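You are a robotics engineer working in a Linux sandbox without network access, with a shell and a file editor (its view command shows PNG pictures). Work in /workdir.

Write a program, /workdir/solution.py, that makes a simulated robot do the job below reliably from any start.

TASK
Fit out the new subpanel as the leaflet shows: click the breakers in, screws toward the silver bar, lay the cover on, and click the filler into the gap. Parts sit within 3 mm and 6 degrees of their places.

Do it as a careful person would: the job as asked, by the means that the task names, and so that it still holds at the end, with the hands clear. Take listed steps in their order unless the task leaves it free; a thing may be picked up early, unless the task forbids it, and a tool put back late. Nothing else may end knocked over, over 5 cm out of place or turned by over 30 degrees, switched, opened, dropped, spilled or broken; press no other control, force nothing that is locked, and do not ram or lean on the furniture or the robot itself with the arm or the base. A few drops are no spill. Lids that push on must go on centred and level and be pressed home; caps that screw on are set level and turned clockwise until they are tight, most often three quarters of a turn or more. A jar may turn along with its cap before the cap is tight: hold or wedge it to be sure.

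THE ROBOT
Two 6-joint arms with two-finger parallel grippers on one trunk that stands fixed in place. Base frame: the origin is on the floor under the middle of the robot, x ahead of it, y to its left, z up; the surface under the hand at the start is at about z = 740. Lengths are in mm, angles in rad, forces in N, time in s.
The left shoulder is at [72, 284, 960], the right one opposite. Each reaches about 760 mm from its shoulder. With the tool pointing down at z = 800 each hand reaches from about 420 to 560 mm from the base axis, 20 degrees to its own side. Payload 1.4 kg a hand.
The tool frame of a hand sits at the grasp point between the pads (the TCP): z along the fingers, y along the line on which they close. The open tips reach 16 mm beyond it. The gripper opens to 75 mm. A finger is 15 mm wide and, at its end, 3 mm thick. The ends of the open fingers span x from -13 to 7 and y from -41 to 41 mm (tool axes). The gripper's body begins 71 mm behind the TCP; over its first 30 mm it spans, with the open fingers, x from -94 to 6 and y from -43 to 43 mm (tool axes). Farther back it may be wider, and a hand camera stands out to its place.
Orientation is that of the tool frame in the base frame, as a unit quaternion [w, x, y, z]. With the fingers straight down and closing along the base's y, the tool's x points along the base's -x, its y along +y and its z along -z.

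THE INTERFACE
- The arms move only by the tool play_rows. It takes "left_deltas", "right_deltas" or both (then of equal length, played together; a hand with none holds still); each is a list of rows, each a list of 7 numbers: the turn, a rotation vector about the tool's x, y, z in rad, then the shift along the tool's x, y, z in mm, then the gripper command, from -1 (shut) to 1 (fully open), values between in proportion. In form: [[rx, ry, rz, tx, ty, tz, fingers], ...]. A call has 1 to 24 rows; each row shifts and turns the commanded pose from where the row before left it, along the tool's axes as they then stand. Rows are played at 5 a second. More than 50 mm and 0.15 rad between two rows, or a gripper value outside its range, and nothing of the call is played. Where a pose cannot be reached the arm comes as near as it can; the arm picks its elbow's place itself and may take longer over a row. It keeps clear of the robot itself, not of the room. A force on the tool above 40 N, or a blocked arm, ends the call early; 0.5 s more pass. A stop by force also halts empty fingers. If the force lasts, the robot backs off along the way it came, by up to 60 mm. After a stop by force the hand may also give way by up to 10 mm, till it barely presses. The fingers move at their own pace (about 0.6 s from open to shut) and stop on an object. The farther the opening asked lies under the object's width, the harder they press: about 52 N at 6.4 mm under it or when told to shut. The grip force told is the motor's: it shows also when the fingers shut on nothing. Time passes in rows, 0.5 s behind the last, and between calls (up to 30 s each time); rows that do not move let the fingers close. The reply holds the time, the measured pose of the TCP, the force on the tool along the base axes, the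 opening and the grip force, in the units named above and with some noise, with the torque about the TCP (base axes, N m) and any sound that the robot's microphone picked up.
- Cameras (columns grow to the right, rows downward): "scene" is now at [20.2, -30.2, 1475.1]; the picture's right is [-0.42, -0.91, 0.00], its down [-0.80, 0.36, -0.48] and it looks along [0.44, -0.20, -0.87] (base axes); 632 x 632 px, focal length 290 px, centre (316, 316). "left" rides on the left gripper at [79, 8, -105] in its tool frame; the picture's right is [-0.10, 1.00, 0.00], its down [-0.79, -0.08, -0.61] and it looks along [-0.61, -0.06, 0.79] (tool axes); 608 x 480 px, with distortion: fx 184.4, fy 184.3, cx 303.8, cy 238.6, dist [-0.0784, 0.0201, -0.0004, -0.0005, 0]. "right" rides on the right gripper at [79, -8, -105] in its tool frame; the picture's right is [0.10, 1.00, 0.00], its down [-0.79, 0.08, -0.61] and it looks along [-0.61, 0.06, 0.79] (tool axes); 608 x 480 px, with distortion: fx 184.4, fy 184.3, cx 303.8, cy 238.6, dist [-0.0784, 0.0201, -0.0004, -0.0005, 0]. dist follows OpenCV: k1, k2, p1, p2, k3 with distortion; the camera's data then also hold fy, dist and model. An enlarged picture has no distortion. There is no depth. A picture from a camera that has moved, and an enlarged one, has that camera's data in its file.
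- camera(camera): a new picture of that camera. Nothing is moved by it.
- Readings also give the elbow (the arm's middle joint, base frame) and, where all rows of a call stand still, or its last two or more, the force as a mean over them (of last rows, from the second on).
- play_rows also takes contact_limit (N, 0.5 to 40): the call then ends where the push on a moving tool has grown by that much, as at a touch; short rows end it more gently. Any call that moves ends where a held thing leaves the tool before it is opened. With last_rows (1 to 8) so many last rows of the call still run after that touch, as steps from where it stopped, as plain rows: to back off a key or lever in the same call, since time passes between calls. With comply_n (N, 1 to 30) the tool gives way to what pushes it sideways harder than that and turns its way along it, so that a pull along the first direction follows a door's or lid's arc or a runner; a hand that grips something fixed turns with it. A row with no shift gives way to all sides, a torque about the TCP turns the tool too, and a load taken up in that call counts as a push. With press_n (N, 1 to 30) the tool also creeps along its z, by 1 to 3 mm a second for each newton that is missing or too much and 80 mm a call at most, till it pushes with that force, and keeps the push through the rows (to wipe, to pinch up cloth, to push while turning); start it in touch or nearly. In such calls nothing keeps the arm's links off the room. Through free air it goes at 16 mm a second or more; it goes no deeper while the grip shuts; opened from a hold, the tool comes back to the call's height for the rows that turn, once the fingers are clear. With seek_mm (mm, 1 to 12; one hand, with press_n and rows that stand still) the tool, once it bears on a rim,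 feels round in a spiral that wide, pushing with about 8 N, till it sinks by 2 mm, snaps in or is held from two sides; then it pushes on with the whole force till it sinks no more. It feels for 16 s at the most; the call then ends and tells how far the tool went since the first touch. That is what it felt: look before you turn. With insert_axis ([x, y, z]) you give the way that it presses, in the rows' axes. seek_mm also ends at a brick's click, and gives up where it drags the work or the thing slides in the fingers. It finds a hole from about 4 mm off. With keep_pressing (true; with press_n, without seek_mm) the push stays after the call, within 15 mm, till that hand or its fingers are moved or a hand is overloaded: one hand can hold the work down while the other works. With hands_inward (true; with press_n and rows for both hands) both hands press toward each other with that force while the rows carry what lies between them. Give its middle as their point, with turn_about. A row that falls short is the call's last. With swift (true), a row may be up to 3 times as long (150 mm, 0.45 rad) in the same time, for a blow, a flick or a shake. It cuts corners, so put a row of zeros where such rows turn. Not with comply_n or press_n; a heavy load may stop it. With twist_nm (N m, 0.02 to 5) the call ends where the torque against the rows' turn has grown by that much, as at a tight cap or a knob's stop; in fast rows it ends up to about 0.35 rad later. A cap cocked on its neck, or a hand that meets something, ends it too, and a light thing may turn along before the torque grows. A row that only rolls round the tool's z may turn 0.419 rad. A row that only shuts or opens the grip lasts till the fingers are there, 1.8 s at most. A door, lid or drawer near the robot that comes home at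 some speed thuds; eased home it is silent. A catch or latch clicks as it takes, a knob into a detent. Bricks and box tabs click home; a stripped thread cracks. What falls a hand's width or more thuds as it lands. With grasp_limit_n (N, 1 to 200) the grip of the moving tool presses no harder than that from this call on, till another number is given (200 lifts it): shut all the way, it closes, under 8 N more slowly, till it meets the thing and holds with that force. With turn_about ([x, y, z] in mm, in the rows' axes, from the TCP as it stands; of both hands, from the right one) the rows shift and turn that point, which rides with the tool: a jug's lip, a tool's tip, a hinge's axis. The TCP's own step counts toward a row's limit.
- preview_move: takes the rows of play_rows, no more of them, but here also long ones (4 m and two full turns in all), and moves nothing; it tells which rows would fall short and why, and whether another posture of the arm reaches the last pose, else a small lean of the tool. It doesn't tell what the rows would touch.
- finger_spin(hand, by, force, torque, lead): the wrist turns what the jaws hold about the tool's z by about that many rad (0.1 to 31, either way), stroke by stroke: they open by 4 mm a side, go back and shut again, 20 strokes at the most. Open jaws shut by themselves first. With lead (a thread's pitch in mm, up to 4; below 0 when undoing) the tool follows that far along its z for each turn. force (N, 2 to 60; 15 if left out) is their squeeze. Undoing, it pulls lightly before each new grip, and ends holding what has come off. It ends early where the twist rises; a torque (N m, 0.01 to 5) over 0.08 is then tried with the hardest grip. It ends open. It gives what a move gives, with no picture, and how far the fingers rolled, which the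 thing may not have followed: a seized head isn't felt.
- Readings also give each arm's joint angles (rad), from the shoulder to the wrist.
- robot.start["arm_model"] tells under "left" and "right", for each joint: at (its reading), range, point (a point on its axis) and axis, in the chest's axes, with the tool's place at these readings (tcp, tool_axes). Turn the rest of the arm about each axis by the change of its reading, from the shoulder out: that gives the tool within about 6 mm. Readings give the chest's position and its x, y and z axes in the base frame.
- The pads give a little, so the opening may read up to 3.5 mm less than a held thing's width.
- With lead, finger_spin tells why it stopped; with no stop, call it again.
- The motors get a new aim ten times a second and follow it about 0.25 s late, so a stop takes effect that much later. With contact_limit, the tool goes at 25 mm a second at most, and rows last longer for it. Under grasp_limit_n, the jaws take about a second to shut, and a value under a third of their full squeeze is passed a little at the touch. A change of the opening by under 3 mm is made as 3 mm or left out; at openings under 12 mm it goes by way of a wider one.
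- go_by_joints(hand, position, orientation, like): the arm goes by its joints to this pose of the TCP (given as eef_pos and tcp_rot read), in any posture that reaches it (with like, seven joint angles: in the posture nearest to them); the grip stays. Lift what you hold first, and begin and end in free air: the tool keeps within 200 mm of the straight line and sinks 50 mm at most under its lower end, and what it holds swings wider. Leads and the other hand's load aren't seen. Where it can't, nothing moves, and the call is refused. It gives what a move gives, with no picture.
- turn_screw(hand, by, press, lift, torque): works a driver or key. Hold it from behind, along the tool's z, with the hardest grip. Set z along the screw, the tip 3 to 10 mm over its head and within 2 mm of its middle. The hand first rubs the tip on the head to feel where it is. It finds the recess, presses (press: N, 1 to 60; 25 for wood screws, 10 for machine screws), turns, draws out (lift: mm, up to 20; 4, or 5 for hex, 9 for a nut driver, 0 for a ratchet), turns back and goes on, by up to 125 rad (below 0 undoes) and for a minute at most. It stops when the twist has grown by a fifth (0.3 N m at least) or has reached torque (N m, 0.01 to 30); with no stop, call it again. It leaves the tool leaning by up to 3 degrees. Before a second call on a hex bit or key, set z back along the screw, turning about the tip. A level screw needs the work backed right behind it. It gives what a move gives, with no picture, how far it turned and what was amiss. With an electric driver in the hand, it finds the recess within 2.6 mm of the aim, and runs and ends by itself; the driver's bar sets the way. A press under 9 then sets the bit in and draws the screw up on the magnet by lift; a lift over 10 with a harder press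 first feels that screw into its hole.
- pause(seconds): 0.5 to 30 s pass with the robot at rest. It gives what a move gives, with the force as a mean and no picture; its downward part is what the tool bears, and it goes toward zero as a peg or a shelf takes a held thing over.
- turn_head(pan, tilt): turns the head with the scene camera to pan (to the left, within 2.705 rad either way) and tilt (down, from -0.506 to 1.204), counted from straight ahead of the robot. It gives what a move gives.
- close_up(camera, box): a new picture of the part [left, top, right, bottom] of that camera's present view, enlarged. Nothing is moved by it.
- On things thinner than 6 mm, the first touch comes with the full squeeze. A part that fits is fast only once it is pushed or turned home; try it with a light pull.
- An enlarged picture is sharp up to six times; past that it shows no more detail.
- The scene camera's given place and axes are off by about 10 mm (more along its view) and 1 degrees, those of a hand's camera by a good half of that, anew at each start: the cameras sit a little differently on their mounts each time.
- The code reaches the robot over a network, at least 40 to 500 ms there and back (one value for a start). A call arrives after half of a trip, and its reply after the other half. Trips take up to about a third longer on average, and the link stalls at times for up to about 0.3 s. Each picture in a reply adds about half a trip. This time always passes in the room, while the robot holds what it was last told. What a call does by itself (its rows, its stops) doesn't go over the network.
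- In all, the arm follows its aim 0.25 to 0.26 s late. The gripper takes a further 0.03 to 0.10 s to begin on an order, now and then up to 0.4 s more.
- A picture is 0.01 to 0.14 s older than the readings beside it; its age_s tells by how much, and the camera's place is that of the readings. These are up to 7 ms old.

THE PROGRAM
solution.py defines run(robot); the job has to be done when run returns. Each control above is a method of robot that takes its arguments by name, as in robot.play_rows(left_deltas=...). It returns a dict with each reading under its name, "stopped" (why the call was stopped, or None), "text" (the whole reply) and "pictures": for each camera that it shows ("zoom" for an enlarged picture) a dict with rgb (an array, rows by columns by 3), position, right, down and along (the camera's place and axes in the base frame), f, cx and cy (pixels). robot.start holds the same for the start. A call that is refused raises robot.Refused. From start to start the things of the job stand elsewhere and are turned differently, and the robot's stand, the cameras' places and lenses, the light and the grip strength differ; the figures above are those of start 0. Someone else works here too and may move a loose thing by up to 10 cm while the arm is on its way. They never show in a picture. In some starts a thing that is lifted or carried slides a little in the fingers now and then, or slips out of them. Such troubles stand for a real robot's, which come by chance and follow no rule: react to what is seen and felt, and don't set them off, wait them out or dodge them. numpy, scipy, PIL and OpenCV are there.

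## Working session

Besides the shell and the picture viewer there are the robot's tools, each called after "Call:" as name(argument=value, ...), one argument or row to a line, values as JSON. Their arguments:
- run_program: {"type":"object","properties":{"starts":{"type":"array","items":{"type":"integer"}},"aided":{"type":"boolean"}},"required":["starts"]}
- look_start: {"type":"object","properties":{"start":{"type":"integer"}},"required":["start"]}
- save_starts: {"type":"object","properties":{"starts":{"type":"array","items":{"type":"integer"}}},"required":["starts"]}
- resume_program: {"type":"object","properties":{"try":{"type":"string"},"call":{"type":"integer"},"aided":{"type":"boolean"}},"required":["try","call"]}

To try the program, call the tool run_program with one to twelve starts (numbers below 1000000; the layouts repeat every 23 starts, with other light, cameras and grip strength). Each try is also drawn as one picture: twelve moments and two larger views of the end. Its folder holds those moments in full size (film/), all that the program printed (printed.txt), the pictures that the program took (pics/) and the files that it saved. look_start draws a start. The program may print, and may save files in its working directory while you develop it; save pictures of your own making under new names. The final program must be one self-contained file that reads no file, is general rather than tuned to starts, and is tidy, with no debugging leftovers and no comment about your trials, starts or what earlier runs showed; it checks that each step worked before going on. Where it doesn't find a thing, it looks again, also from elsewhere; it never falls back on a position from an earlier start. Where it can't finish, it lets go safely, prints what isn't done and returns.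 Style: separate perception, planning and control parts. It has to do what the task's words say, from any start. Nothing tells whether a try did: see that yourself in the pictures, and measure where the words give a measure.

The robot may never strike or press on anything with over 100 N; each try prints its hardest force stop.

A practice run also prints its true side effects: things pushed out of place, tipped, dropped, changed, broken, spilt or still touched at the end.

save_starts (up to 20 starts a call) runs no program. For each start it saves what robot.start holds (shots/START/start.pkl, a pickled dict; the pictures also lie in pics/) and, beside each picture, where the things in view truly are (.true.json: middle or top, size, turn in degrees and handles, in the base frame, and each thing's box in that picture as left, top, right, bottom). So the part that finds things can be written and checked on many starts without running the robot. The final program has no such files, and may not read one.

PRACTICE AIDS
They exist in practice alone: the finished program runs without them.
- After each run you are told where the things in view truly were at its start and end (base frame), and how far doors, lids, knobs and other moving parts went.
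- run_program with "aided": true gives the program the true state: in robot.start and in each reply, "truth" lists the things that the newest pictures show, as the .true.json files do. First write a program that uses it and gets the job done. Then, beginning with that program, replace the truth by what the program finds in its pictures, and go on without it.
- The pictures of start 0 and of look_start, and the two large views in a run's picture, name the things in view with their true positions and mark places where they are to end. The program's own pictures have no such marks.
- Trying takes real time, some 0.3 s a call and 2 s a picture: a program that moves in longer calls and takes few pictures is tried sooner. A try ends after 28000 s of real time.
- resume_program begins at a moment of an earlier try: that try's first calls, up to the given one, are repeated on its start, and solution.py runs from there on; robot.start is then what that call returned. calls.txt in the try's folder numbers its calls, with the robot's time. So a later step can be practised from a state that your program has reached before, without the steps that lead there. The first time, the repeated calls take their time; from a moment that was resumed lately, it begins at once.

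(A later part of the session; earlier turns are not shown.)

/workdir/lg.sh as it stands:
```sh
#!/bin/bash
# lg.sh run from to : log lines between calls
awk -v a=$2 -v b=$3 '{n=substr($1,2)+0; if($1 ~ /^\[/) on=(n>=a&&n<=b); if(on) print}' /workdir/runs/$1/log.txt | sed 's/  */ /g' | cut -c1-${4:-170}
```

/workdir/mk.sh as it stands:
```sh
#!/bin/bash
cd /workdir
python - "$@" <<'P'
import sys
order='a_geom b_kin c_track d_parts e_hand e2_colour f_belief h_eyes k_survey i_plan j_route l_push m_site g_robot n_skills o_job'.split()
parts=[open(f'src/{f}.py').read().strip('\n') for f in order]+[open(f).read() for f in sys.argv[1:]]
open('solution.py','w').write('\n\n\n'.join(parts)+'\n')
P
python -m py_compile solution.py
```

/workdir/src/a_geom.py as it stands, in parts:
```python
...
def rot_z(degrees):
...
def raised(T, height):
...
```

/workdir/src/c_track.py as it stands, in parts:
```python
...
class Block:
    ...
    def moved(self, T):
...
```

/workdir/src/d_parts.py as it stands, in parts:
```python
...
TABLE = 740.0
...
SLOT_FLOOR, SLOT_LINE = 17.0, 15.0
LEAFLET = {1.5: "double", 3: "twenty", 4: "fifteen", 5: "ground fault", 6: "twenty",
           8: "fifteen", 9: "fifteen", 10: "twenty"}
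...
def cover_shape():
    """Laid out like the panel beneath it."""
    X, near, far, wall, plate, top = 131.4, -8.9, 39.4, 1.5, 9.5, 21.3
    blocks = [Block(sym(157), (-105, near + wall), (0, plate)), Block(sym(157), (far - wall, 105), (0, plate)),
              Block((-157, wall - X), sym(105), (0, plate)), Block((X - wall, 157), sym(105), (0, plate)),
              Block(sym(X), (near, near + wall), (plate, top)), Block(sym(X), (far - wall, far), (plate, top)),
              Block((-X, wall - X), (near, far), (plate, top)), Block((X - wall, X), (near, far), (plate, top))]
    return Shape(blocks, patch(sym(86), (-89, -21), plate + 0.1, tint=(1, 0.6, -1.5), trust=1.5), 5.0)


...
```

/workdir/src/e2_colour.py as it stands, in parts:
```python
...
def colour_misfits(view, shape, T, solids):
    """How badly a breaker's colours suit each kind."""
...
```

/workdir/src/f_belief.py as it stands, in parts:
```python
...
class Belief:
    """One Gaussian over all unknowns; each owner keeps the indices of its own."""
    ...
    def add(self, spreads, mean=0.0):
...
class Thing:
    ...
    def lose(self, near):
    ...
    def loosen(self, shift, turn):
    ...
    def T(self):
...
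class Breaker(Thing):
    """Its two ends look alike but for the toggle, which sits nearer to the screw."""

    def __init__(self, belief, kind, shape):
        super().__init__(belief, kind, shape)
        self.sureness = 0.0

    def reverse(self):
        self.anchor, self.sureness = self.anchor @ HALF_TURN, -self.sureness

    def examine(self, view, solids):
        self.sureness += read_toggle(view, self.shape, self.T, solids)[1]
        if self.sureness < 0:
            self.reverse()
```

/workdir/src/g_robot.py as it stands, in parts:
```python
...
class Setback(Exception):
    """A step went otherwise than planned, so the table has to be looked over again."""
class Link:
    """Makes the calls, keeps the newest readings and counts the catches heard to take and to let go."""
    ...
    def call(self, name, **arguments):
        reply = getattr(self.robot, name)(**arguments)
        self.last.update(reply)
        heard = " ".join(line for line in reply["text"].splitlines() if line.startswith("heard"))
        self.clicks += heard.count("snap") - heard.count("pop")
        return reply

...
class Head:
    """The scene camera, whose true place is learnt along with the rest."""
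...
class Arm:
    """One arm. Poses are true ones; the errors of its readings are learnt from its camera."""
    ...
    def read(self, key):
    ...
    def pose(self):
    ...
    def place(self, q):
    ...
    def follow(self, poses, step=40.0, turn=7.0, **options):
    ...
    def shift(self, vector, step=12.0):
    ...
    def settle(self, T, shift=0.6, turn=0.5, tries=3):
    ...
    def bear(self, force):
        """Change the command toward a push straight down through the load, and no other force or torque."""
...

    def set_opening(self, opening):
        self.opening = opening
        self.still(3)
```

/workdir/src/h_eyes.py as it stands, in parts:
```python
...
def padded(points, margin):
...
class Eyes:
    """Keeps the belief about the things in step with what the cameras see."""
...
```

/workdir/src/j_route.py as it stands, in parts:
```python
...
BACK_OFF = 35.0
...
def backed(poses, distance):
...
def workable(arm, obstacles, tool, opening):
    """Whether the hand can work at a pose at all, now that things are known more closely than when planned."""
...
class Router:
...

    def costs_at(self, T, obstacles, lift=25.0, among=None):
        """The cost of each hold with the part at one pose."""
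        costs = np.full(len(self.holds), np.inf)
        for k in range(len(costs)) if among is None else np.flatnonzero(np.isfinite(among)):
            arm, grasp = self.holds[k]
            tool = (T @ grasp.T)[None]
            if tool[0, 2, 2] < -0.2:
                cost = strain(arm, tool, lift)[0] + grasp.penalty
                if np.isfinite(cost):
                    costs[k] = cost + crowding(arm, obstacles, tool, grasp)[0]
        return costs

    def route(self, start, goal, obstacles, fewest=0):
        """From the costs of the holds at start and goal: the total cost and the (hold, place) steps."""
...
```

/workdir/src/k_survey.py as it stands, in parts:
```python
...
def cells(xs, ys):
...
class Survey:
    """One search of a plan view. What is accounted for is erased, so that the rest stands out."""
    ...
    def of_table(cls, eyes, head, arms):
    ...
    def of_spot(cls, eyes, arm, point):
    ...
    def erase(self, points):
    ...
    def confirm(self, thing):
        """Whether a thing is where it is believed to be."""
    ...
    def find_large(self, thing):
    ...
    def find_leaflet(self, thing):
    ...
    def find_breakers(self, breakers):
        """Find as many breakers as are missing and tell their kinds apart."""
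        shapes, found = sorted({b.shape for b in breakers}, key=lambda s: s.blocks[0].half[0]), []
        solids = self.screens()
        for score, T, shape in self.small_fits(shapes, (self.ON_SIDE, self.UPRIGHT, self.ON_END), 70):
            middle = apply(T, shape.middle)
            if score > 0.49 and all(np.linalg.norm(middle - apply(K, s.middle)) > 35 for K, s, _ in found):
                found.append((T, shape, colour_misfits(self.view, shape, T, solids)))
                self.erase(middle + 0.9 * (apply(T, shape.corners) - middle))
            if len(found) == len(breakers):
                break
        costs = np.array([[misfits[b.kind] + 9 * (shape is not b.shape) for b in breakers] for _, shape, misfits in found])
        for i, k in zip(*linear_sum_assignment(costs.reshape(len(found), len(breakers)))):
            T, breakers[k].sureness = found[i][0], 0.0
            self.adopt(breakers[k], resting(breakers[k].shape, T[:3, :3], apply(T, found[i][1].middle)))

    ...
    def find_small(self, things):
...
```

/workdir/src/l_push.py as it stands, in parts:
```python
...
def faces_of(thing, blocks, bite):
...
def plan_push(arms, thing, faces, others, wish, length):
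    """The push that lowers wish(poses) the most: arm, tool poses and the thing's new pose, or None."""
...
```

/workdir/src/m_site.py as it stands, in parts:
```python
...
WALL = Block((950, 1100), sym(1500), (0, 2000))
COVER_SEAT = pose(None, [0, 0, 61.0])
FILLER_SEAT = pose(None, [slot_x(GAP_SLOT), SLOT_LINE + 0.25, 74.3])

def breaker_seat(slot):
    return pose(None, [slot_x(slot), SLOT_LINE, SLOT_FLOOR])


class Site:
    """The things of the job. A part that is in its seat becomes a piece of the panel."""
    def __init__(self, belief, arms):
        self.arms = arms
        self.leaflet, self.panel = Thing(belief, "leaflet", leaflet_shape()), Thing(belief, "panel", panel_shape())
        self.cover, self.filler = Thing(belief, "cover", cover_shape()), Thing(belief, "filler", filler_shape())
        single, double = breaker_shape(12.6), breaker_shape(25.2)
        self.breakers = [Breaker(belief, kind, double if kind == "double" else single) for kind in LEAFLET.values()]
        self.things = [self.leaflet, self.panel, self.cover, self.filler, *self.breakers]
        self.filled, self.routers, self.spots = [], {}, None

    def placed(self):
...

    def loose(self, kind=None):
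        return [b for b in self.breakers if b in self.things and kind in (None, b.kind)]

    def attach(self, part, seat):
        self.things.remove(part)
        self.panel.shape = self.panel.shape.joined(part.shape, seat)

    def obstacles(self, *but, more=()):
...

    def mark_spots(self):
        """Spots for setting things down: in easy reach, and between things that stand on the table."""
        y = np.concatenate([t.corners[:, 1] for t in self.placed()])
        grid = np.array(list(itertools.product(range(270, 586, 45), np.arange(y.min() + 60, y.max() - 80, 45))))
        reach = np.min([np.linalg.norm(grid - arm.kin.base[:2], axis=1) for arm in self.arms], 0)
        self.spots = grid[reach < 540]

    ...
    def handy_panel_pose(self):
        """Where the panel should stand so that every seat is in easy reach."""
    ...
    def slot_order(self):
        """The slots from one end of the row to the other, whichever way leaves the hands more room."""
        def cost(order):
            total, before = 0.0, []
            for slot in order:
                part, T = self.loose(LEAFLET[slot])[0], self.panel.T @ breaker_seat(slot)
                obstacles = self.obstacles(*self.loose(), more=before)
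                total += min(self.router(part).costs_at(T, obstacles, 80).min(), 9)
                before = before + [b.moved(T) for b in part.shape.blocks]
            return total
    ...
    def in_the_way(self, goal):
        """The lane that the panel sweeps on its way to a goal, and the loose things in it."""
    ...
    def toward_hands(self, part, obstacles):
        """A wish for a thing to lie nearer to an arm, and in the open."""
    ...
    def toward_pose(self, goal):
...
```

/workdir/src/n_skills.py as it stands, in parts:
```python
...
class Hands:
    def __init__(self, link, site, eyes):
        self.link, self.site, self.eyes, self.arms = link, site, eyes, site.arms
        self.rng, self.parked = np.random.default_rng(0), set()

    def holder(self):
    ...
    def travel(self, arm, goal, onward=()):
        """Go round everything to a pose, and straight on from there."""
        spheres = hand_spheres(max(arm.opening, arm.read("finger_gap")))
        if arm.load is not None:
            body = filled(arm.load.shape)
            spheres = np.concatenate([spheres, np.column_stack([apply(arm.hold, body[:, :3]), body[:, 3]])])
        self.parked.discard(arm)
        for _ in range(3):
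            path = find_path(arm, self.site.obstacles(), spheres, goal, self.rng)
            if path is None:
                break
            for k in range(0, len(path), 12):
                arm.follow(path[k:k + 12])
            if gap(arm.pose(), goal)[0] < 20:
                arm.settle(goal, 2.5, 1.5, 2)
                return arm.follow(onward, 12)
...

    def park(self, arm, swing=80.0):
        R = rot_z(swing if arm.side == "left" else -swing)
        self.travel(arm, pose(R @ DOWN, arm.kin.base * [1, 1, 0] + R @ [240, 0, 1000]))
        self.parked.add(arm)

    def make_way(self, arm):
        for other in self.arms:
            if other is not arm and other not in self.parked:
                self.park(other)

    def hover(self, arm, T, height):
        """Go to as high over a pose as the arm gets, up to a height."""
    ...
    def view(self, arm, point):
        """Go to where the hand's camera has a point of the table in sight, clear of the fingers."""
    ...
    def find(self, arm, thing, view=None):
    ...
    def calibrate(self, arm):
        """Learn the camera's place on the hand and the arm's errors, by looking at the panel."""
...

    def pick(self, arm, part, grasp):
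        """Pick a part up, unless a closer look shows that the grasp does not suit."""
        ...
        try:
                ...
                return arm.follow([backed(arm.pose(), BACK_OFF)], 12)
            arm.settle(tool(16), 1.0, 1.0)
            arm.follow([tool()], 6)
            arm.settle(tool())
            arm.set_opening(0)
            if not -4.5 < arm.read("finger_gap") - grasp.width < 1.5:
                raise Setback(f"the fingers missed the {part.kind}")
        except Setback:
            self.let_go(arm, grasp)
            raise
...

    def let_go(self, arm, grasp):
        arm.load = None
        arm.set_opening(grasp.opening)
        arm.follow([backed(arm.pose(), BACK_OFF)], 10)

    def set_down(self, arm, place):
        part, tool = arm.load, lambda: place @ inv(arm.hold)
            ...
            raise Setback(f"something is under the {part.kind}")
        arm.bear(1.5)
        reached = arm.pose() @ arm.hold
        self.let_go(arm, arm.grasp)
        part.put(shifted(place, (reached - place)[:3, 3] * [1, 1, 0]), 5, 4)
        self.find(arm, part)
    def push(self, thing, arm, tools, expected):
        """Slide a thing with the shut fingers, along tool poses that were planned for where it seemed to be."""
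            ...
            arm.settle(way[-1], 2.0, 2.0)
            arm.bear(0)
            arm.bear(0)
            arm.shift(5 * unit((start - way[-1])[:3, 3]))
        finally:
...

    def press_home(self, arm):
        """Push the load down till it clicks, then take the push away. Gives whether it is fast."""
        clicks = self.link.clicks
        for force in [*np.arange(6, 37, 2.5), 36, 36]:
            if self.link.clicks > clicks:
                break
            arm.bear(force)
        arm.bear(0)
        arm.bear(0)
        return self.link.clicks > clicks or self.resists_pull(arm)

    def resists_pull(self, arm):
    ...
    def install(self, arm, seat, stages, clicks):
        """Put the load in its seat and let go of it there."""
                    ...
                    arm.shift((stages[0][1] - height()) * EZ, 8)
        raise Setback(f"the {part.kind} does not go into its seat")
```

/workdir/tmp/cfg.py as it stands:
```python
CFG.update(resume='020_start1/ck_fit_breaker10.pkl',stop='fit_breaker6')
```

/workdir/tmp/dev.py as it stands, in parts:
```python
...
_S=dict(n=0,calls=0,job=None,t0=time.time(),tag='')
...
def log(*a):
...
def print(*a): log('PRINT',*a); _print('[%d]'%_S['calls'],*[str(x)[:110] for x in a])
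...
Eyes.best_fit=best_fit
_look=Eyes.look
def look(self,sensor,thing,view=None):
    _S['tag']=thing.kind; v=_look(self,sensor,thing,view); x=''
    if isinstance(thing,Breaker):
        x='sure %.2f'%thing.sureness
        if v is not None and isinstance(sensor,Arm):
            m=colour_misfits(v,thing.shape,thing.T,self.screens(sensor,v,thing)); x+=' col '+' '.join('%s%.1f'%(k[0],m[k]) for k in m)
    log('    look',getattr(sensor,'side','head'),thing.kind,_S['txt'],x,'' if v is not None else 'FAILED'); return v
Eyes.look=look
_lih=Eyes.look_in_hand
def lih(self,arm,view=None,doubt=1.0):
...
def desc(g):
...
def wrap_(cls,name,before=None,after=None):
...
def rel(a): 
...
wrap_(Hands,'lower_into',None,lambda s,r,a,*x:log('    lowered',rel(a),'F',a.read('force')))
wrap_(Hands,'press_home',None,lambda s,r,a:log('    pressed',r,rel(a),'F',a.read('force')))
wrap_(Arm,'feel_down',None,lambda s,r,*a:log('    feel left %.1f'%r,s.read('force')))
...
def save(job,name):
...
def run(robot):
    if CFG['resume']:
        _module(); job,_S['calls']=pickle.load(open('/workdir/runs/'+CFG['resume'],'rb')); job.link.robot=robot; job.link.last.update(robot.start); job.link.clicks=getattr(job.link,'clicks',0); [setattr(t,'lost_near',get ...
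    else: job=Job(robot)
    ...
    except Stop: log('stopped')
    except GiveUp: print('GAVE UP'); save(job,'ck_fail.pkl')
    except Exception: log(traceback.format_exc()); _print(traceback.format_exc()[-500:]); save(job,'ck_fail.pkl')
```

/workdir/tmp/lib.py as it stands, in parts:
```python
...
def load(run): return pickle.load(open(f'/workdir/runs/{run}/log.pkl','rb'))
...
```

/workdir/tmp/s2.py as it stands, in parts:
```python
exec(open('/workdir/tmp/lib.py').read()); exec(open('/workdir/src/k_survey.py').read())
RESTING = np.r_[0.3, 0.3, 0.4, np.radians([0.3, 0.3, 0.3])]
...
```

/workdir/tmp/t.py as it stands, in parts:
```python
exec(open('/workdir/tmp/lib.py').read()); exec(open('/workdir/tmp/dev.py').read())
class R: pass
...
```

```bash
cd /workdir; python - <<'E'
import re
def sub(f,a,b,n=1):
    s=open(f).read(); assert a in s,(f,a); open(f,'w').write(s.replace(a,b,n))
# model
sub('src/m_site.py','COVER_SEAT = pose(None, [0, 0, 61.0])','COVER_SEAT = pose(None, [0, 0, 60.0])')
sub('src/m_site.py','SLOT_LINE + 0.25, 74.3])','SLOT_LINE + 0.25, 72.0])')
sub('src/m_site.py','SLOT_LINE, SLOT_FLOOR])','SLOT_LINE, SLOT_FLOOR - 0.8])')
sub('src/d_parts.py','(-89, -21)','(-89, -27)')
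# kinds
sub('src/f_belief.py','''        super().__init__(belief, kind, shape)
        self.sureness = 0.0
''','''        super().__init__(belief, kind, shape)
        self.forget()

    def forget(self):
        self.sureness, self.misfits = 0.0, dict.fromkeys(COLOURS, 0.0)
''')
sub('src/f_belief.py','''        if self.sureness < 0:
            self.reverse()''','''        if self.sureness < 0:
            self.reverse()
        for kind, misfit in colour_misfits(view, self.shape, self.T, solids).items():
            self.misfits[kind] += misfit''')
sub('src/f_belief.py','''    """Its two ends look alike but for the toggle, which sits nearer to the screw."""''','''    """Its colours tell its kind. Its two ends look alike but for the toggle, which sits nearer to the screw."""''')
sub('src/k_survey.py','''            T, breakers[k].sureness = found[i][0], 0.0
''','''            T = found[i][0]
            breakers[k].forget()
''')
sub('src/m_site.py','''    def attach(self''','''    def sort_breakers(self):
        """Deal the kinds out anew among the loose breakers, by all that has been seen of them."""
        breakers = self.loose()
        costs = [[b.misfits[other.kind] + 1e3 * (b.shape is not other.shape) - 0.1 * (b is other) for other in breakers]
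                 for b in breakers]
        for breaker, kind in zip(breakers, [breakers[k].kind for k in linear_sum_assignment(costs)[1]]):
            breaker.kind = kind

    def attach(self''')
sub('src/m_site.py','''self.filled, self.routers, self.spots = [], {}, None''','''self.filled, self.routers, self.spots = {}, {}, None''')
# skills
sub('src/n_skills.py','''        arm.set_opening(grasp.opening)
        arm.follow([backed(arm.pose(), BACK_OFF)], 10)
''','''        arm.set_opening(grasp.opening)
        clear = raised(arm.pose(), 7)
        arm.follow([clear, backed(clear, BACK_OFF - 5)], 7)
''')
sub('src/n_skills.py','''    def press_home(self, arm):
        """Push the load down till it clicks, then take the push away. Gives whether it is fast."""
        clicks = self.link.clicks
        for force in [*np.arange(6, 37, 2.5), 36, 36]:
            if self.link.clicks > clicks:
                break
            arm.bear(force)
        arm.bear(0)
        arm.bear(0)
        return self.link.clicks > clicks or self.resists_pull(arm)
''','''    def press_home(self, arm, clicks, most=36.0):
        """Push down till more clicks than some count have been heard, then take the push away."""
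        for force in [*np.arange(6, most, 2.5), most, most]:
            if self.link.clicks > clicks:
                break
            arm.bear(force)
        arm.relax()
''')
sub('src/n_skills.py','''        arm.bear(0)
        return True
''','''        arm.relax()
        return True
''')
sub('src/n_skills.py','''                arm.bear(1.5)
                if self.link.clicks > before or (left < 8 and self.press_home(arm) if clicks else left < 3):
                    self.site.attach(part, seat)
''','''                if clicks and left < 8:
                    self.press_home(arm, before)
                    home = self.link.clicks > before or self.resists_pull(arm)
                else:
                    arm.bear(1.5)
                    home = not clicks and left < 3
                if home:
                    self.site.attach(part, seat)
''')
sub('src/n_skills.py','''        raise Setback(f"the {part.kind} does not go into its seat")''','''        arm.grasp.penalty += 0.5
        raise Setback(f"the {part.kind} does not go into its seat")

    def press_again(self, arm, grasp, seat):
        """Take hold of a part in its seat and push it home once more."""
        panel = self.site.panel
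        tool = lambda back=0.0: backed(panel.T @ seat @ grasp.T, back)
        arm.opening = grasp.opening
        self.hover(arm, tool(BACK_OFF), 30)
        panel.loosen(3, 2)
        self.find(arm, panel)
        self.travel(arm, tool(BACK_OFF), [tool(16)])
        try:
            self.find(arm, panel)
            self.close_in(arm, tool, grasp)
            self.press_home(arm, self.link.clicks, 28)
        finally:
            self.let_go(arm, grasp)''')
sub('src/n_skills.py','''            arm.settle(tool(16), 1.0, 1.0)
            arm.follow([tool()], 6)
            arm.settle(tool())
            arm.set_opening(0)
            if not -4.5 < arm.read("finger_gap") - grasp.width < 1.5:
                raise Setback(f"the fingers missed the {part.kind}")
        except Setback:
''','''            self.close_in(arm, tool, grasp)
        except Setback:
            grasp.penalty += 0.3
''')
sub('src/n_skills.py','''    def pick(self''','''    def close_in(self, arm, tool, grasp):
        """Bring the open fingers the last bit of the way to tool(), and shut them."""
        arm.settle(tool(16), 1.0, 1.0)
        arm.follow([tool()], 6)
        arm.settle(tool())
        arm.set_opening(0)
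        if not -4.5 < arm.read("finger_gap") - grasp.width < 1.5:
            raise Setback("the fingers missed their hold")

    def pick(self''')
sub('src/n_skills.py','''            arm.bear(0)
            arm.bear(0)
            arm.shift(5''','''            arm.bear(0)
            arm.bear(0)
            arm.shift(5''')
sub('src/g_robot.py','''    def set_opening(self''','''    def relax(self):
        """Take all push away, so that the tool does not spring when it lets go."""
        self.bear(0)
        for _ in range(4):
            self.bear(-1)
            if abs(self.read("force")[2] + 1) < 2:
                break

    def set_opening(self''')
E
cat > src/o_job.py <<'E'
# ======================================================================================
# The job
# ======================================================================================

class Job:
    TRIES_PER_STEP, SETBACKS_IN_ALL = 5, 30
    SEARCH_POINTS = cells((650, 370), (-150, 150, -450, 450))

    def __init__(self, robot):
        self.link, belief = Link(robot), Belief()
        self.head, self.arms = Head(self.link, belief), [Arm(self.link, belief, side) for side in ("left", "right")]
        self.site = Site(belief, self.arms)
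        self.eyes = Eyes(belief, self.site.things)
        self.hands = Hands(self.link, self.site, self.eyes)
        self.stale, self.setbacks, self.empty_spots = True, 0, []
        self.panel_judged, self.slots = None, None

    def missing(self):
        held = [arm.load for arm in self.arms]
        return [t for t in self.site.things if t.anchor is None and t not in held]

    def look_near(self, point):
        """Search round a point of the table with a hand's camera."""
        point = np.r_[point[:2], TABLE]
        arm = min((a for a in self.arms if a.load is None), key=lambda a: np.linalg.norm(point - a.kin.base))
        self.hands.view(arm, point)
        Survey.of_spot(self.eyes, arm, point).find_small(self.missing())

    def look_round(self):
        """Take the hands out of the way and find out where everything is."""
        site = self.site
        for arm in self.arms:
            self.hands.park(arm, (80, 95, 65)[self.setbacks % 3])
        survey = Survey.of_table(self.eyes, self.head, self.arms)
        for thing in site.placed():
            thing.loosen(4, 3)
            if not survey.confirm(thing):
                thing.lose(thing.middle)
        if site.leaflet in self.missing():
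            survey.find_leaflet(site.leaflet)
        for thing in (site.panel, site.cover):
            if thing in self.missing():
                survey.find_large(thing)
        if {site.leaflet, site.panel, site.cover} & {*self.missing()}:
            raise Setback("not found: " + ", ".join(t.kind for t in self.missing()))
        for thing in self.missing():
            near, thing.lost_near = thing.lost_near, None
            if thing.anchor is None and near is not None:
                self.look_near(near)
                self.empty_spots += [near] if thing.anchor is None else []
        for points in [t.corners for t in site.placed()] + [padded(p[None], 30) for p in self.empty_spots]:
            survey.erase(points)
        survey.find_small(self.missing())
        for point in self.SEARCH_POINTS:
            if self.missing():
                self.look_near(point)
        self.stale = False

    def attempt(self, step, *arguments):
        """Do a step, with a new look at the table after each setback. Gives whether it was done."""
        for _ in range(self.TRIES_PER_STEP):
            if self.setbacks >= self.SETBACKS_IN_ALL:
                break
            try:
                if self.stale:
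                    self.look_round()
                step(*arguments)
                return True
            except Setback as setback:
                print("Setback:", setback)
                self.stale, self.setbacks = True, self.setbacks + 1
        return False

    def prepare(self):
        for arm in self.arms:
            self.hands.calibrate(arm)
        self.site.mark_spots()

    def shove(self, thing, wish):
        blocks, bite, length = thing.shape.blocks, 14, {"cover": 90, "filler": 30}.get(thing.kind, 50)
        if thing is self.site.panel:
            blocks, bite, length = [b for b in blocks if b.half.max() > 100 and b.high[2] + b.frame[2, 3] > 60], 16, 130
        plan = plan_push(self.arms, thing, faces_of(thing, blocks, bite), self.site.obstacles(thing), wish, length)
        if plan is not None:
            self.hands.push(thing, *plan)
        return plan is not None

    def put_away(self, arm, keep_free=()):
        """Set the load down at the handiest free place."""
        router = self.site.router(arm.load)
        steps = router.route(router.holding(arm), np.zeros(len(router.holds)), self.site.obstacles(more=keep_free), 1)[1]
        if not steps:
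            raise Setback(f"no place to set the {arm.load.kind} down")
        self.hands.set_down(arm, steps[0][1])

    def take_up(self, parts, goal, keep_free=(), set_downs=0):
        """Pick up the handiest of some like parts, or else slide one to where it is handier."""
        site, router = self.site, self.site.router(parts[0])
        parts = [p for p in parts if p.anchor is not None]
        if not parts:
            raise Setback("the next part is not to be seen")
        routes = [router.route(router.costs_at(p.T, site.obstacles(p)), goal, site.obstacles(p, more=keep_free), set_downs)
                  for p in parts]
        best = int(np.argmin([cost for cost, _ in routes]))
        if routes[best][1]:
            arm, grasp = router.holds[routes[best][1][0][0]]
            return self.hands.pick(arm, parts[best], grasp)
        wishes = {p: site.toward_hands(p, site.obstacles(p)) for p in parts}
        if not any(self.shove(p, wishes[p]) for p in sorted(parts, key=lambda p: wishes[p](p.T[None])[0])):
            raise Setback(f"cannot get a good hold of the {parts[0].kind}")

    def fetch(self, kind, seat):
        """Get a part of some kind into a hold that suits a seat. Gives the arm that holds it."""
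        site = self.site
        for _ in range(18):
            self.make_panel_handy()
            site.sort_breakers()
            parts, target, arm = site.loose(kind), site.panel.T @ seat, self.hands.holder()
            router = site.router(parts[0])
            goal = router.costs_at(target, site.obstacles(), 80 if isinstance(parts[0], Breaker) else 55)
            if arm is None:
                self.take_up(parts, goal)
                continue
            steps = []
            if arm.load in parts:
                direct = workable(arm, site.obstacles(), target @ inv(arm.hold), arm.grasp.width + 6)
                steps = router.route(router.holding(arm), goal, site.obstacles(), 0 if direct else 1)[1]
            if not steps:
                self.put_away(arm)
            elif steps[0][1] is None:
                return arm
            else:
                self.hands.set_down(arm, steps[0][1])
        raise Setback(f"cannot get a good hold of the {kind}")

    def make_panel_handy(self):
        """Slide the panel to where its seats are in easy reach, unless it still stands as it was left."""
        site = self.site
        if self.panel_judged is not None and np.all(np.less(gap(self.panel_judged, site.panel.T), (25, 8))):
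            return
        goal = site.handy_panel_pose()
        for _ in range(20):
            if gap(goal, site.panel.T)[0] < 18:
                break
            lane, things = site.in_the_way(goal)
            arm = self.hands.holder()
            if arm is not None:
                self.put_away(arm, lane)
            elif things:
                self.take_up(things[:1], np.zeros(len(site.router(things[0]).holds)), lane, 1)
            elif not self.shove(site.panel, site.toward_pose(goal)):
                break
        self.panel_judged = site.panel.T

    def fit_breaker(self, slot):
        seat, filled = breaker_seat(slot), self.site.filled
        arm = self.fetch(LEAFLET[slot], seat)
        part, away = arm.load, sum(np.sign(slot - other) for other in filled if abs(other - slot) < 1.6)
        self.hands.install(arm, seat, [(4 * away, 85), (4 * away, 42), (2.5 * away, 16), (1.2 * away, 0)], True)
        filled[slot] = part

    def secure_breakers(self):
        """If fewer clicks hold than breakers are in, press them again, the latest first."""
        site = self.site
        for slot, part in reversed(site.filled.items()):
            if self.link.clicks >= len(site.filled):
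                break
            router = site.router(part)
            costs = router.costs_at(site.panel.T @ breaker_seat(slot), site.obstacles(around=slot))
            if np.isfinite(costs).any():
                self.hands.press_again(*router.holds[costs.argmin()], breaker_seat(slot))
        self.link.clicks = len(site.filled)

    def lay_cover(self):
        self.hands.install(self.fetch("cover", COVER_SEAT), COVER_SEAT, [(0, 56), (0, 37), (0, 18), (0, 0)], False)

    def fit_filler(self):
        self.hands.install(self.fetch("filler", FILLER_SEAT), FILLER_SEAT, [(0, 52), (0, 24), (0, 13), (0, 0)], True)

    def clear_hands(self):
        arm = self.hands.holder()
        if arm is not None:
            self.put_away(arm)
        for arm in self.arms:
            self.hands.park(arm)

    def assemble(self):
        site = self.site
        if self.slots is None:
            if not self.attempt(self.prepare):
                return
            self.attempt(self.make_panel_handy)
            self.slots = site.slot_order()
        for slot in 2 * self.slots:
            if slot not in site.filled and self.attempt(self.fit_breaker, slot) and self.link.clicks < len(site.filled):
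                self.attempt(self.secure_breakers)
        if len(site.filled) == len(LEAFLET) and (site.cover not in site.things or self.attempt(self.lay_cover)):
            self.attempt(self.fit_filler)

    def run(self):
        self.assemble()
        self.stale, self.setbacks = False, 0
        self.attempt(self.clear_hands)
        left = [t.kind for t in self.site.things if t not in (self.site.leaflet, self.site.panel)]
        print("Not done, still to go in: " + ", ".join(left) if left else "The subpanel is fitted out.")


def run(robot):
    Job(robot).run()
E
python - <<'E'
def sub(f,a,b,n=1):
    s=open(f).read(); assert a in s,(f,a); open(f,'w').write(s.replace(a,b,n))
sub('src/j_route.py','''    def costs_at(self''','''    def holding(self, arm):
        """The costs of the holds for a route that starts with an arm's present one."""
        return np.array([0 if hold == (arm, arm.grasp) else np.inf for hold in self.holds])

    def costs_at(self''')
sub('src/m_site.py','''    def loose(self, kind=None):
        return [b for b in self.breakers if b in self.things and kind in (None, b.kind)]
''','''    def loose(self, kind):
        return [t for t in self.things if t.kind == kind]

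    def loose_breakers(self):
        return [t for t in self.things if isinstance(t, Breaker)]
''')
sub('src/m_site.py','breakers = self.loose()','breakers = self.loose_breakers()')
sub('src/m_site.py','''        costs = [[b.misfits[other.kind] + 1e3 * (b.shape is not other.shape) - 0.1 * (b is other) for other in breakers]
                 for b in breakers]
''','''        costs = np.reshape([b.misfits[other.kind] + 1e3 * (b.shape is not other.shape) - 0.1 * (b is other)
                            for b in breakers for other in breakers], (len(breakers),) * 2)
''')
sub('src/m_site.py','self.obstacles(*self.loose(), more=before)','self.obstacles(*self.loose_breakers(), more=before)')
sub('src/m_site.py','''        self.breakers = [Breaker(belief, kind, double if kind == "double" else single) for kind in LEAFLET.values()]
        self.things = [self.leaflet, self.panel, self.cover, self.filler, *self.breakers]
''','''        breakers = [Breaker(belief, kind, double if kind == "double" else single) for kind in LEAFLET.values()]
        self.things = [self.leaflet, self.panel, self.cover, self.filler, *breakers]
''')
sub('src/m_site.py','''    def mark_spots(self''','''    def obstacles_round(self, slot):
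        """The obstacles without the breaker in a slot."""
        seat = breaker_seat(slot)
        blocks = [b.moved(self.panel.T) for b in self.panel.shape.blocks if not np.allclose(b.frame, seat)]
        return self.obstacles(self.panel, more=blocks)

    def mark_spots(self''')
sub('src/o_job.py','site.obstacles(around=slot)','site.obstacles_round(slot)')
sub('src/n_skills.py','''        R = rot_z(swing if arm.side == "left" else -swing)
        self.travel(arm, pose(R @ DOWN, arm.kin.base * [1, 1, 0] + R @ [240, 0, 1000]))
        self.parked.add(arm)

    def make_way(self, arm):
        for other in self.arms:
            if other is not arm and other not in self.parked:
                self.park(other)
''','''        if self.parked.get(arm) != swing:
            R = rot_z(swing if arm.side == "left" else -swing)
            self.travel(arm, pose(R @ DOWN, arm.kin.base * [1, 1, 0] + R @ [240, 0, 1000]))
            self.parked[arm] = swing

    def make_way(self, arm):
        for other in self.arms:
            if other is not arm and other not in self.parked:
                self.park(other)
''')
sub('src/n_skills.py','np.random.default_rng(0), set()','np.random.default_rng(0), {}')
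sub('src/n_skills.py','self.parked.discard(arm)','self.parked.pop(arm, None)')
sub('src/g_robot.py','''        reply = getattr(self.robot, name)(**arguments)
''','''        try:
            reply = getattr(self.robot, name)(**arguments)
        except self.robot.Refused as refusal:
            raise Setback(f"{name} was refused: {refusal}") from None
''')
# dev
sub('tmp/dev.py',"""wrap_(Hands,'press_home',None,lambda s,r,a:log('    pressed',r,rel(a),'F',a.read('force')))""","""wrap_(Hands,'press_home',None,lambda s,r,a,*x:log('    pressed',s.link.clicks,rel(a) if a.load else '','F',a.read('force')))
wrap_(Hands,'press_again',lambda s,a,g,seat:log('  press_again',a.side,desc(g),seat[:3,3]))""")
sub('tmp/dev.py',"""    except GiveUp: print('GAVE UP'); save(job,'ck_fail.pkl')
""","")
sub('tmp/dev.py',"""; job.link.clicks=getattr(job.link,'clicks',0); [setattr(t,'lost_near',getattr(t,'lost_near',None)) for t in job.site.things]""","")
E
grep -n "breakers\|\.filled\|loose(" tmp/off.py | head; : > tmp/cfg.py; ./mk.sh tmp/dev.py tmp/cfg.py && python -m pyflakes solution.py 2>/dev/null | head
```

```text
34:        ps=S.loose(LEAFLET[slot]); goal=S.router(ps[0]).costs_at(S.panel.T@breaker_seat(slot),S.obstacles(),80)
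35:        p,st=bring(S,ps,goal,slot); S.attach(p,breaker_seat(slot)); S.filled.append(slot)
```

```bash
cd /workdir; python - <<'E'
def sub(f,a,b,n=1):
    s=open(f).read(); assert a in s,(f,a); open(f,'w').write(s.replace(a,b,n))
sub('tmp/dev.py',"""_look=Eyes.look
""","""_look=Eyes.look
def truth_of(thing,p):
    t=_S['job'].link.last.get('truth')
    if not t: return ''
    t=t['things'] if isinstance(t,dict) else t
    t=[x for x in t if 'centre' in x and (thing.kind.split()[0] in x['name'] if thing.kind!='panel' else x['name']=='new subpanel')]
    if not t: return ' T:unseen'
    x=min(t,key=lambda x:np.linalg.norm(np.array(x['centre'])-p)); d=np.array(x['centre'])-p
    return ' T:%s tilt%s'%(d[:2].round(),x['tilt']) if np.linalg.norm(d[:2])>14 else ''
""")
sub('tmp/dev.py',"""_S['txt'],x,'' if v is not None else 'FAILED')""","""_S['txt'],x,truth_of(thing,thing.middle) if isinstance(sensor,Arm) else '','' if v is not None else 'FAILED')""")
E
./mk.sh tmp/dev.py tmp/cfg.py
```

```text
(no output)
```

Call:
run_program(
  starts=[0,1,3,5],
  aided=true,
)

```text
start 0: the program ran to its end; ended at 1482 s after 1130 calls; force stops 0; side effects: none; picture: runs/025_start0/film.png
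truly, at the start (base frame, mm): new subpanel middle [429.0, -278.0, 774.0], turned -6.0 degrees; subpanel cover middle [726.0, 78.0, 750.0], turned -5.0 degrees; double breaker middle [486.0, 134.0, 765.0], turned -97.0 degrees; twenty amp breaker middle [328.0, 104.0, 752.0], turned -103.0 degrees; fifteen amp breaker middle [582.0, -536.0, 752.0], turned 64.0 degrees; ground fault breaker middle [473.0, -8.0, 752.0], turned -87.0 degrees; twenty amp breaker middle [332.0, -65.0, 752.0], turned -158.0 degrees; fifteen amp breaker middle [617.0, -704.0, 752.0], turned -145.0 degrees; fifteen amp breaker middle [427.0, -566.0, 752.0], turned 78.0 degrees; twenty amp breaker middle [281.0, -635.0, 752.0], turned -108.0 degrees; filler plate middle [483.0, -796.0, 750.0], turned -177.0 degrees
truly, at the end (base frame, mm): new subpanel middle [429.0, -277.0, 774.0], turned -6.0 degrees; subpanel cover middle [428.0, -276.0, 810.0], turned -6.0 degrees; double breaker middle [329.0, -251.0, 794.0], turned -6.0 degrees; twenty amp breaker middle [544.0, -275.0, 794.0], turned -6.0 degrees; fifteen amp breaker middle [493.0, -270.0, 794.0], turned -6.0 degrees; ground fault breaker middle [418.0, -261.0, 794.0], turned -7.0 degrees; twenty amp breaker middle [367.0, -256.0, 794.0], turned -6.0 degrees; fifteen amp breaker middle [392.0, -258.0, 794.0], turned -7.0 degrees; fifteen amp breaker middle [519.0, -272.0, 794.0], turned -6.0 degrees; twenty amp breaker middle [443.0, -264.0, 794.0], turned -6.0 degrees; filler plate middle [468.0, -266.0, 821.0], turned 174.0 degrees
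[951] Setback: the cover is not where it was
[1130] The subpanel is fitted out.
[1130] FINISHED real 1011

start 1: the program ran to its end; ended at 1414 s after 1128 calls; force stops 1, the hardest at 46 N; side effects: none; picture: runs/025_start1/film.png
truly, at the start (base frame, mm): new subpanel middle [586.0, -29.0, 774.0], turned 82.0 degrees; subpanel cover middle [743.0, 353.0, 750.0], turned -62.0 degrees; double breaker middle [358.0, 256.0, 765.0], turned -146.0 degrees; twenty amp breaker middle [486.0, 331.0, 752.0], turned 6.0 degrees; fifteen amp breaker middle [595.0, -497.0, 752.0], turned -126.0 degrees; ground fault breaker middle [414.0, 144.0, 752.0], turned -69.0 degrees; twenty amp breaker middle [378.0, 43.0, 752.0], turned 12.0 degrees; fifteen amp breaker middle [382.0, -92.0, 752.0], turned -11.0 degrees; fifteen amp breaker middle [456.0, -258.0, 752.0], turned 47.0 degrees; twenty amp breaker middle [405.0, -441.0, 752.0], turned 7.0 degrees; filler plate middle [557.0, -359.0, 750.0], turned 75.0 degrees
truly, at the end (base frame, mm): new subpanel middle [521.0, -4.0, 774.0], turned 87.0 degrees; subpanel cover middle [521.0, -4.0, 810.0], turned 87.0 degrees; double breaker middle [500.0, -105.0, 794.0], turned 87.0 degrees; twenty amp breaker middle [512.0, 110.0, 794.0], turned 87.0 degrees; fifteen amp breaker middle [510.0, 85.0, 794.0], turned 87.0 degrees; ground fault breaker middle [505.0, -16.0, 794.0], turned 87.0 degrees; twenty amp breaker middle [502.0, -67.0, 794.0], turned 87.0 degrees; fifteen amp breaker middle [509.0, 60.0, 794.0], turned 87.0 degrees; fifteen amp breaker middle [504.0, -42.0, 794.0], turned 87.0 degrees; twenty amp breaker middle [506.0, 9.0, 794.0], turned 87.0 degrees; filler plate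 middle [508.0, 35.0, 821.0], turned 86.0 degrees
[734] Setback: the right arm was held up
[1128] The subpanel is fitted out.
[1128] FINISHED real 972

start 3: the program ran to its end; ended at 1667 s after 1194 calls; force stops 0; side effects: none; picture: runs/025_start3/film.png
truly, at the start (base frame, mm): new subpanel middle [591.0, -60.0, 774.0], turned -94.0 degrees; subpanel cover middle [789.0, 340.0, 750.0], turned 135.0 degrees; double breaker middle [403.0, 407.0, 765.0], turned -145.0 degrees; twenty amp breaker middle [534.0, 179.0, 752.0], turned -164.0 degrees; fifteen amp breaker middle [479.0, -284.0, 752.0], turned -146.0 degrees; ground fault breaker middle [316.0, 184.0, 752.0], turned 0.0 degrees; twenty amp breaker middle [470.0, 300.0, 752.0], turned -44.0 degrees; fifteen amp breaker middle [389.0, -416.0, 752.0], turned 133.0 degrees; fifteen amp breaker middle [535.0, -531.0, 752.0], turned 35.0 degrees; twenty amp breaker middle [611.0, -347.0, 752.0], turned 118.0 degrees; filler plate middle [433.0, -569.0, 750.0], turned -52.0 degrees
truly, at the end (base frame, mm): new subpanel middle [472.0, -49.0, 774.0], turned -95.0 degrees; subpanel cover middle [789.0, 340.0, 750.0], turned 135.0 degrees; double breaker middle [495.0, 51.0, 794.0], turned -94.0 degrees; twenty amp breaker middle [534.0, 179.0, 752.0], turned -164.0 degrees; fifteen amp breaker middle [482.0, -113.0, 794.0], turned -95.0 degrees; ground fault breaker middle [421.0, 67.0, 782.0], turned 131.0 degrees; twenty amp breaker middle [486.0, -63.0, 794.0], turned -95.0 degrees; fifteen amp breaker middle [490.0, -12.0, 794.0], turned -95.0 degrees; fifteen amp breaker middle [480.0, -139.0, 794.0], turned -95.0 degrees; twenty amp breaker middle [492.0,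 13.0, 794.0], turned -95.0 degrees; filler plate middle [433.0, -569.0, 750.0], turned -52.0 degrees
[98] Setback: the double slipped out of the fingers
[278] Setback: the twenty slipped out of the fingers
[507] Setback: the ground fault slipped out of the fingers
[542] Setback: the ground fault is not where it was
[583] Setback: the ground fault is not where it was
[615] Setback: cannot get a good hold of the ground fault
[626] Setback: cannot get a good hold of the ground fault
[949] Setback: the twenty is not where it was
[968] Setback: the twenty is not where it was
[989] Setback: the twenty is not where it was
[1009] Setback: the twenty is not where it was
[1028] Setback: the twenty is not where it was
[1044] Setback: cannot get a good hold of the ground fault
[1058] Setback: cannot get a good hold of the ground fault
[1070] Setback: cannot get a good hold of the ground fault
[1082] Setback: cannot get a good hold of the ground fault
[1093] Setback: cannot get a good hold of the ground fault
[1108] Setback: the twenty is not where it was
[1127] Setback: the twenty is not where it was
[1149] Setback: the twenty is not where it was
[1170] Setback: the twenty is not where it was
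[1191] Setback: the twenty is not where it was
[1194] Not done, still to go in: cover, filler, ground fault, twenty
[1194] FINISHED real 1159

start 5: the program ran to its end; ended at 2829 s after 1605 calls; force stops 0; side effects: none; picture: runs/025_start5/film.png
truly, at the start (base frame, mm): new subpanel middle [455.0, -227.0, 774.0], turned -10.0 degrees; subpanel cover middle [776.0, 146.0, 750.0], turned -95.0 degrees; double breaker middle [496.0, 255.0, 765.0], turned 34.0 degrees; twenty amp breaker middle [514.0, -3.0, 752.0], turned -106.0 degrees; fifteen amp breaker middle [540.0, -665.0, 752.0], turned -44.0 degrees; ground fault breaker middle [521.0, 178.0, 752.0], turned -147.0 degrees; twenty amp breaker middle [379.0, 60.0, 752.0], turned 11.0 degrees; fifteen amp breaker middle [493.0, -554.0, 752.0], turned 151.0 degrees; fifteen amp breaker middle [394.0, -695.0, 752.0], turned -113.0 degrees; twenty amp breaker middle [488.0, -446.0, 752.0], turned 110.0 degrees; filler plate middle [723.0, -606.0, 750.0], turned -125.0 degrees
truly, at the end (base frame, mm): new subpanel middle [455.0, -227.0, 774.0], turned -10.0 degrees; subpanel cover middle [455.0, -227.0, 810.0], turned -10.0 degrees; double breaker middle [358.0, -195.0, 794.0], turned -10.0 degrees; twenty amp breaker middle [395.0, -202.0, 794.0], turned -10.0 degrees; fifteen amp breaker middle [420.0, -206.0, 794.0], turned -10.0 degrees; ground fault breaker middle [445.0, -210.0, 794.0], turned -10.0 degrees; twenty amp breaker middle [571.0, -233.0, 794.0], turned -9.0 degrees; fifteen amp breaker middle [546.0, -228.0, 794.0], turned -10.0 degrees; fifteen amp breaker middle [521.0, -224.0, 794.0], turned -10.0 degrees; twenty amp breaker middle [471.0, -215.0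, 794.0], turned -10.0 degrees; filler plate middle [703.0, -628.0, 750.0], turned -116.0 degrees
[40] Setback: the twenty slipped out of the fingers
[373] Setback: the twenty slipped out of the fingers
[374] Setback: the left arm was held up
[534] Setback: the ground fault is not where it was
[984] Setback: the cover is not where it was
[1092] Setback: the cover is not where it was
[1244] Setback: the cover is not where it was
[1280] Setback: the cover is not where it was
[1401] Setback: the filler is not where it was
[1455] Setback: the next part is not to be seen
[1504] Setback: the next part is not to be seen
[1553] Setback: the next part is not to be seen
[1603] Setback: the next part is not to be seen
[1605] Not done, still to go in: filler
[1605] FINISHED real 1853
```

```bash
cd /workdir; ./lg.sh 025_start3 88 100 160; echo; ./lg.sh 025_start3 268 280 160; echo; ./lg.sh 025_start3 490 626 160 | grep -v "look head"
```

```text
[88 144] look left double #13 sc 0.82 least 0.80 merit 0.81 moved [ 1.8 -5.3 -0.7] 0.6deg sure 1.56 col t7.6 f3.4 g5.5 d0.4 
[91 147] look left double #14 sc 0.76 least 0.72 merit 0.75 moved [-0.3 0.9 -0.9] 0.4deg sure 1.93 col t7.2 f3.4 g5.3 d0.7 
[95 151] opening 0 -> 41.7 [0.3, 0.3, -1.0]
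[97 153] inhand #15 sc 0.55 least 0.48 merit 0.55 moved [-0. 0.3 1.4] 0.3deg off nominal [-0.9 -0.1 1.2] [0. 0.3 0. ] 
[97 153] install left double N-24/179
[98 155] ! left stopped in row 6 (left hand): the held thing left the tool; the commanded pose is now the measured one [] [1.1, 0.3, 0.0] 0.0
[98 155] PRINT Setback: the double slipped out of the fingers

[268 390] look right twenty #41 sc 0.77 least 0.66 merit 0.77 moved [ 0.8 1.7 -1.3] 0.5deg sure 3.28 col t2.4 f5.1 g7.2 d5.6 
[271 392] look right twenty #42 sc 0.69 least 0.60 merit 0.69 moved [-1.4 -1.6 -0.4] 0.1deg sure 3.72 col t2.2 f4.8 g6.7 d5.4 
[277 398] opening 0 -> 41.2 [0.0, 0.1, 0.5]
[278 400] ! right stopped in row 4 (right hand): the held thing left the tool; the commanded pose is now the measured one [] [0.8, 0.0, -2.3] 0.0
[278 400] PRINT Setback: the twenty slipped out of the fingers

[494 702] look right ground fault #76 sc 0.79 least 0.71 merit 0.74 moved [-1. 1.8 6.6] 2.1deg sure 1.67 col t4.7 f4.3 g0.2 d4.8 
[497 705] look right ground fault #77 sc 0.67 least 0.52 merit 0.64 moved [-3.7 3.4 1. ] 0.6deg sure 2.09 col t3.8 f4.1 g1.1 d4.5 
[504 712] opening 0 -> 41.2 [-1.3, -3.5, -0.4]
[506 714] inhand #78 sc 0.68 least 0.58 merit 0.67 moved [-0.2 -1.4 0.4] 1.2deg off nominal [-1.1 0.1 1.2] [0.5 1.1 0. ] 
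[506 714] install right ground fault N+35/107
[507 719] ! right stopped in row 16 (right hand): the held thing left the tool; the commanded pose is now the measured one [] [-1.6, -0.3, -0.7] 0.0
[507 719] PRINT Setback: the ground fault slipped out of the fingers
[518 730] look_near [482.3 -24.1 960.8]
[522 741] look_near (650, -150)
[525 761] look_near (650, 150)
[531 777] look_near (650, -450)
[537 792] look right ground fault #79 sc 0.58 least 0.43 merit 0.57 moved [-3.5 34. 0.3] 0.4deg sure 0.00 col t2.0 f3.2 g0.3 d3.3 T:[-350. 388.] tilt151 
[537 792] survey [('lea', [845, -143]), ('pan', [476, -45]), ('cov', [798, 349]), ('fil', [439, -568]), ('gro', [771, -320]), ('twe', [560, 180]), ('fif', [483,
[537 792] push right ground fault [ 771.2 -320.1 752.6] -> [ 769. -309.5 752.6] at [ 3.2 49. 2.5]
[540 799] look right ground fault #80 sc 0.68 least 0.48 merit 0.66 moved [ 1.4 13.7 -0.6] 0.6deg sure 0.00 col t2.0 f3.2 g0.2 d3.3 T:[-351. 376.] tilt151 
[542 800] look right ground fault #81 sc 0.39 least 0.03 merit 0.33 moved [-3.6 -0.9 -3.5] 0.2deg sure 0.00 T:[-351. 376.] tilt151 FAILED
[542 800] PRINT Setback: the ground fault is not where it was
[554 811] look_near [ 772.3 -308.4 752.6]
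[559 825] look right ground fault #82 sc 0.49 least 0.40 merit 0.48 moved [ 35. -11.7 1.7] 0.5deg sure 0.00 col t2.0 f3.2 g0.2 d3.3 T:[-340. 383.] tilt151 
[559 825] survey [('lea', [845, -143]), ('pan', [476, -45]), ('cov', [798, 349]), ('fil', [439, -568]), ('gro', [761, -315]), ('twe', [560, 180]), ('fif', [483,
[559 825] push right ground fault [ 760.7 -314.7 752.6] -> [ 757.5 -330. 752.6] at [-3.4 48.9 2.5]
[562 833] look right ground fault #83 sc 0.44 least 0.16 merit 0.43 moved [ 4. 1.8 -0.7] 2.7deg sure 0.00 col t1.8 f3.1 g0.0 d3.2 T:[-343. 381.] tilt151 
[564 834] look right ground fault #84 sc 0.41 least 0.11 merit 0.41 moved [-0.3 -1.3 -0.8] 0.1deg sure 0.00 col t1.8 f3.1 g0.1 d3.2 T:[-343. 382.] tilt151 
[574 844] feel left -3.2 [2.1, 0.2, -1.0]
[579 849] bear 0.0 [-3.3, -0.4, -0.3] [-0.01, -0.1, -0.04] 
[580 850] bear 0.0 [-1.6, -0.8, 0.2] [-0.01, 0.0, -0.02] 
[583 852] look right ground fault #85 sc 0.37 least 0.30 merit 0.35 moved [12.6 29.3 0.2] 9.1deg sure 0.00 T:[-340. 398.] tilt151 FAILED
[583 852] PRINT Setback: the ground fault is not where it was
[595 863] look_near [ 761.5 -329.7 752.6]
[598 873] look_near (650, -150)
[601 891] look_near (650, 150)
[608 907] look_near (650, -450)
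[615 923] look right ground fault #86 sc 0.59 least 0.35 merit 0.58 moved [-2.9 34.8 0.2] 0.1deg sure 0.00 col t1.9 f3.2 g0.2 d3.3 T:[-354. 388.] tilt151 
[615 923] survey [('lea', [848, -143]), ('pan', [476, -45]), ('cov', [798, 349]), ('fil', [439, -568]), ('gro', [775, -320]), ('twe', [560, 179]), ('fif', [483,
[615 923] PRINT Setback: cannot get a good hold of the ground fault
[626 932] survey [('lea', [848, -143]), ('pan', [475, -45]), ('cov', [798, 348]), ('fil', [438, -568]), ('gro', [784, -318]), ('twe', [560, 179]), ('fif', [482,
[626 932] PRINT Setback: cannot get a good hold of the ground fault
[626 932] STEP fit_breaker6 real 660
```

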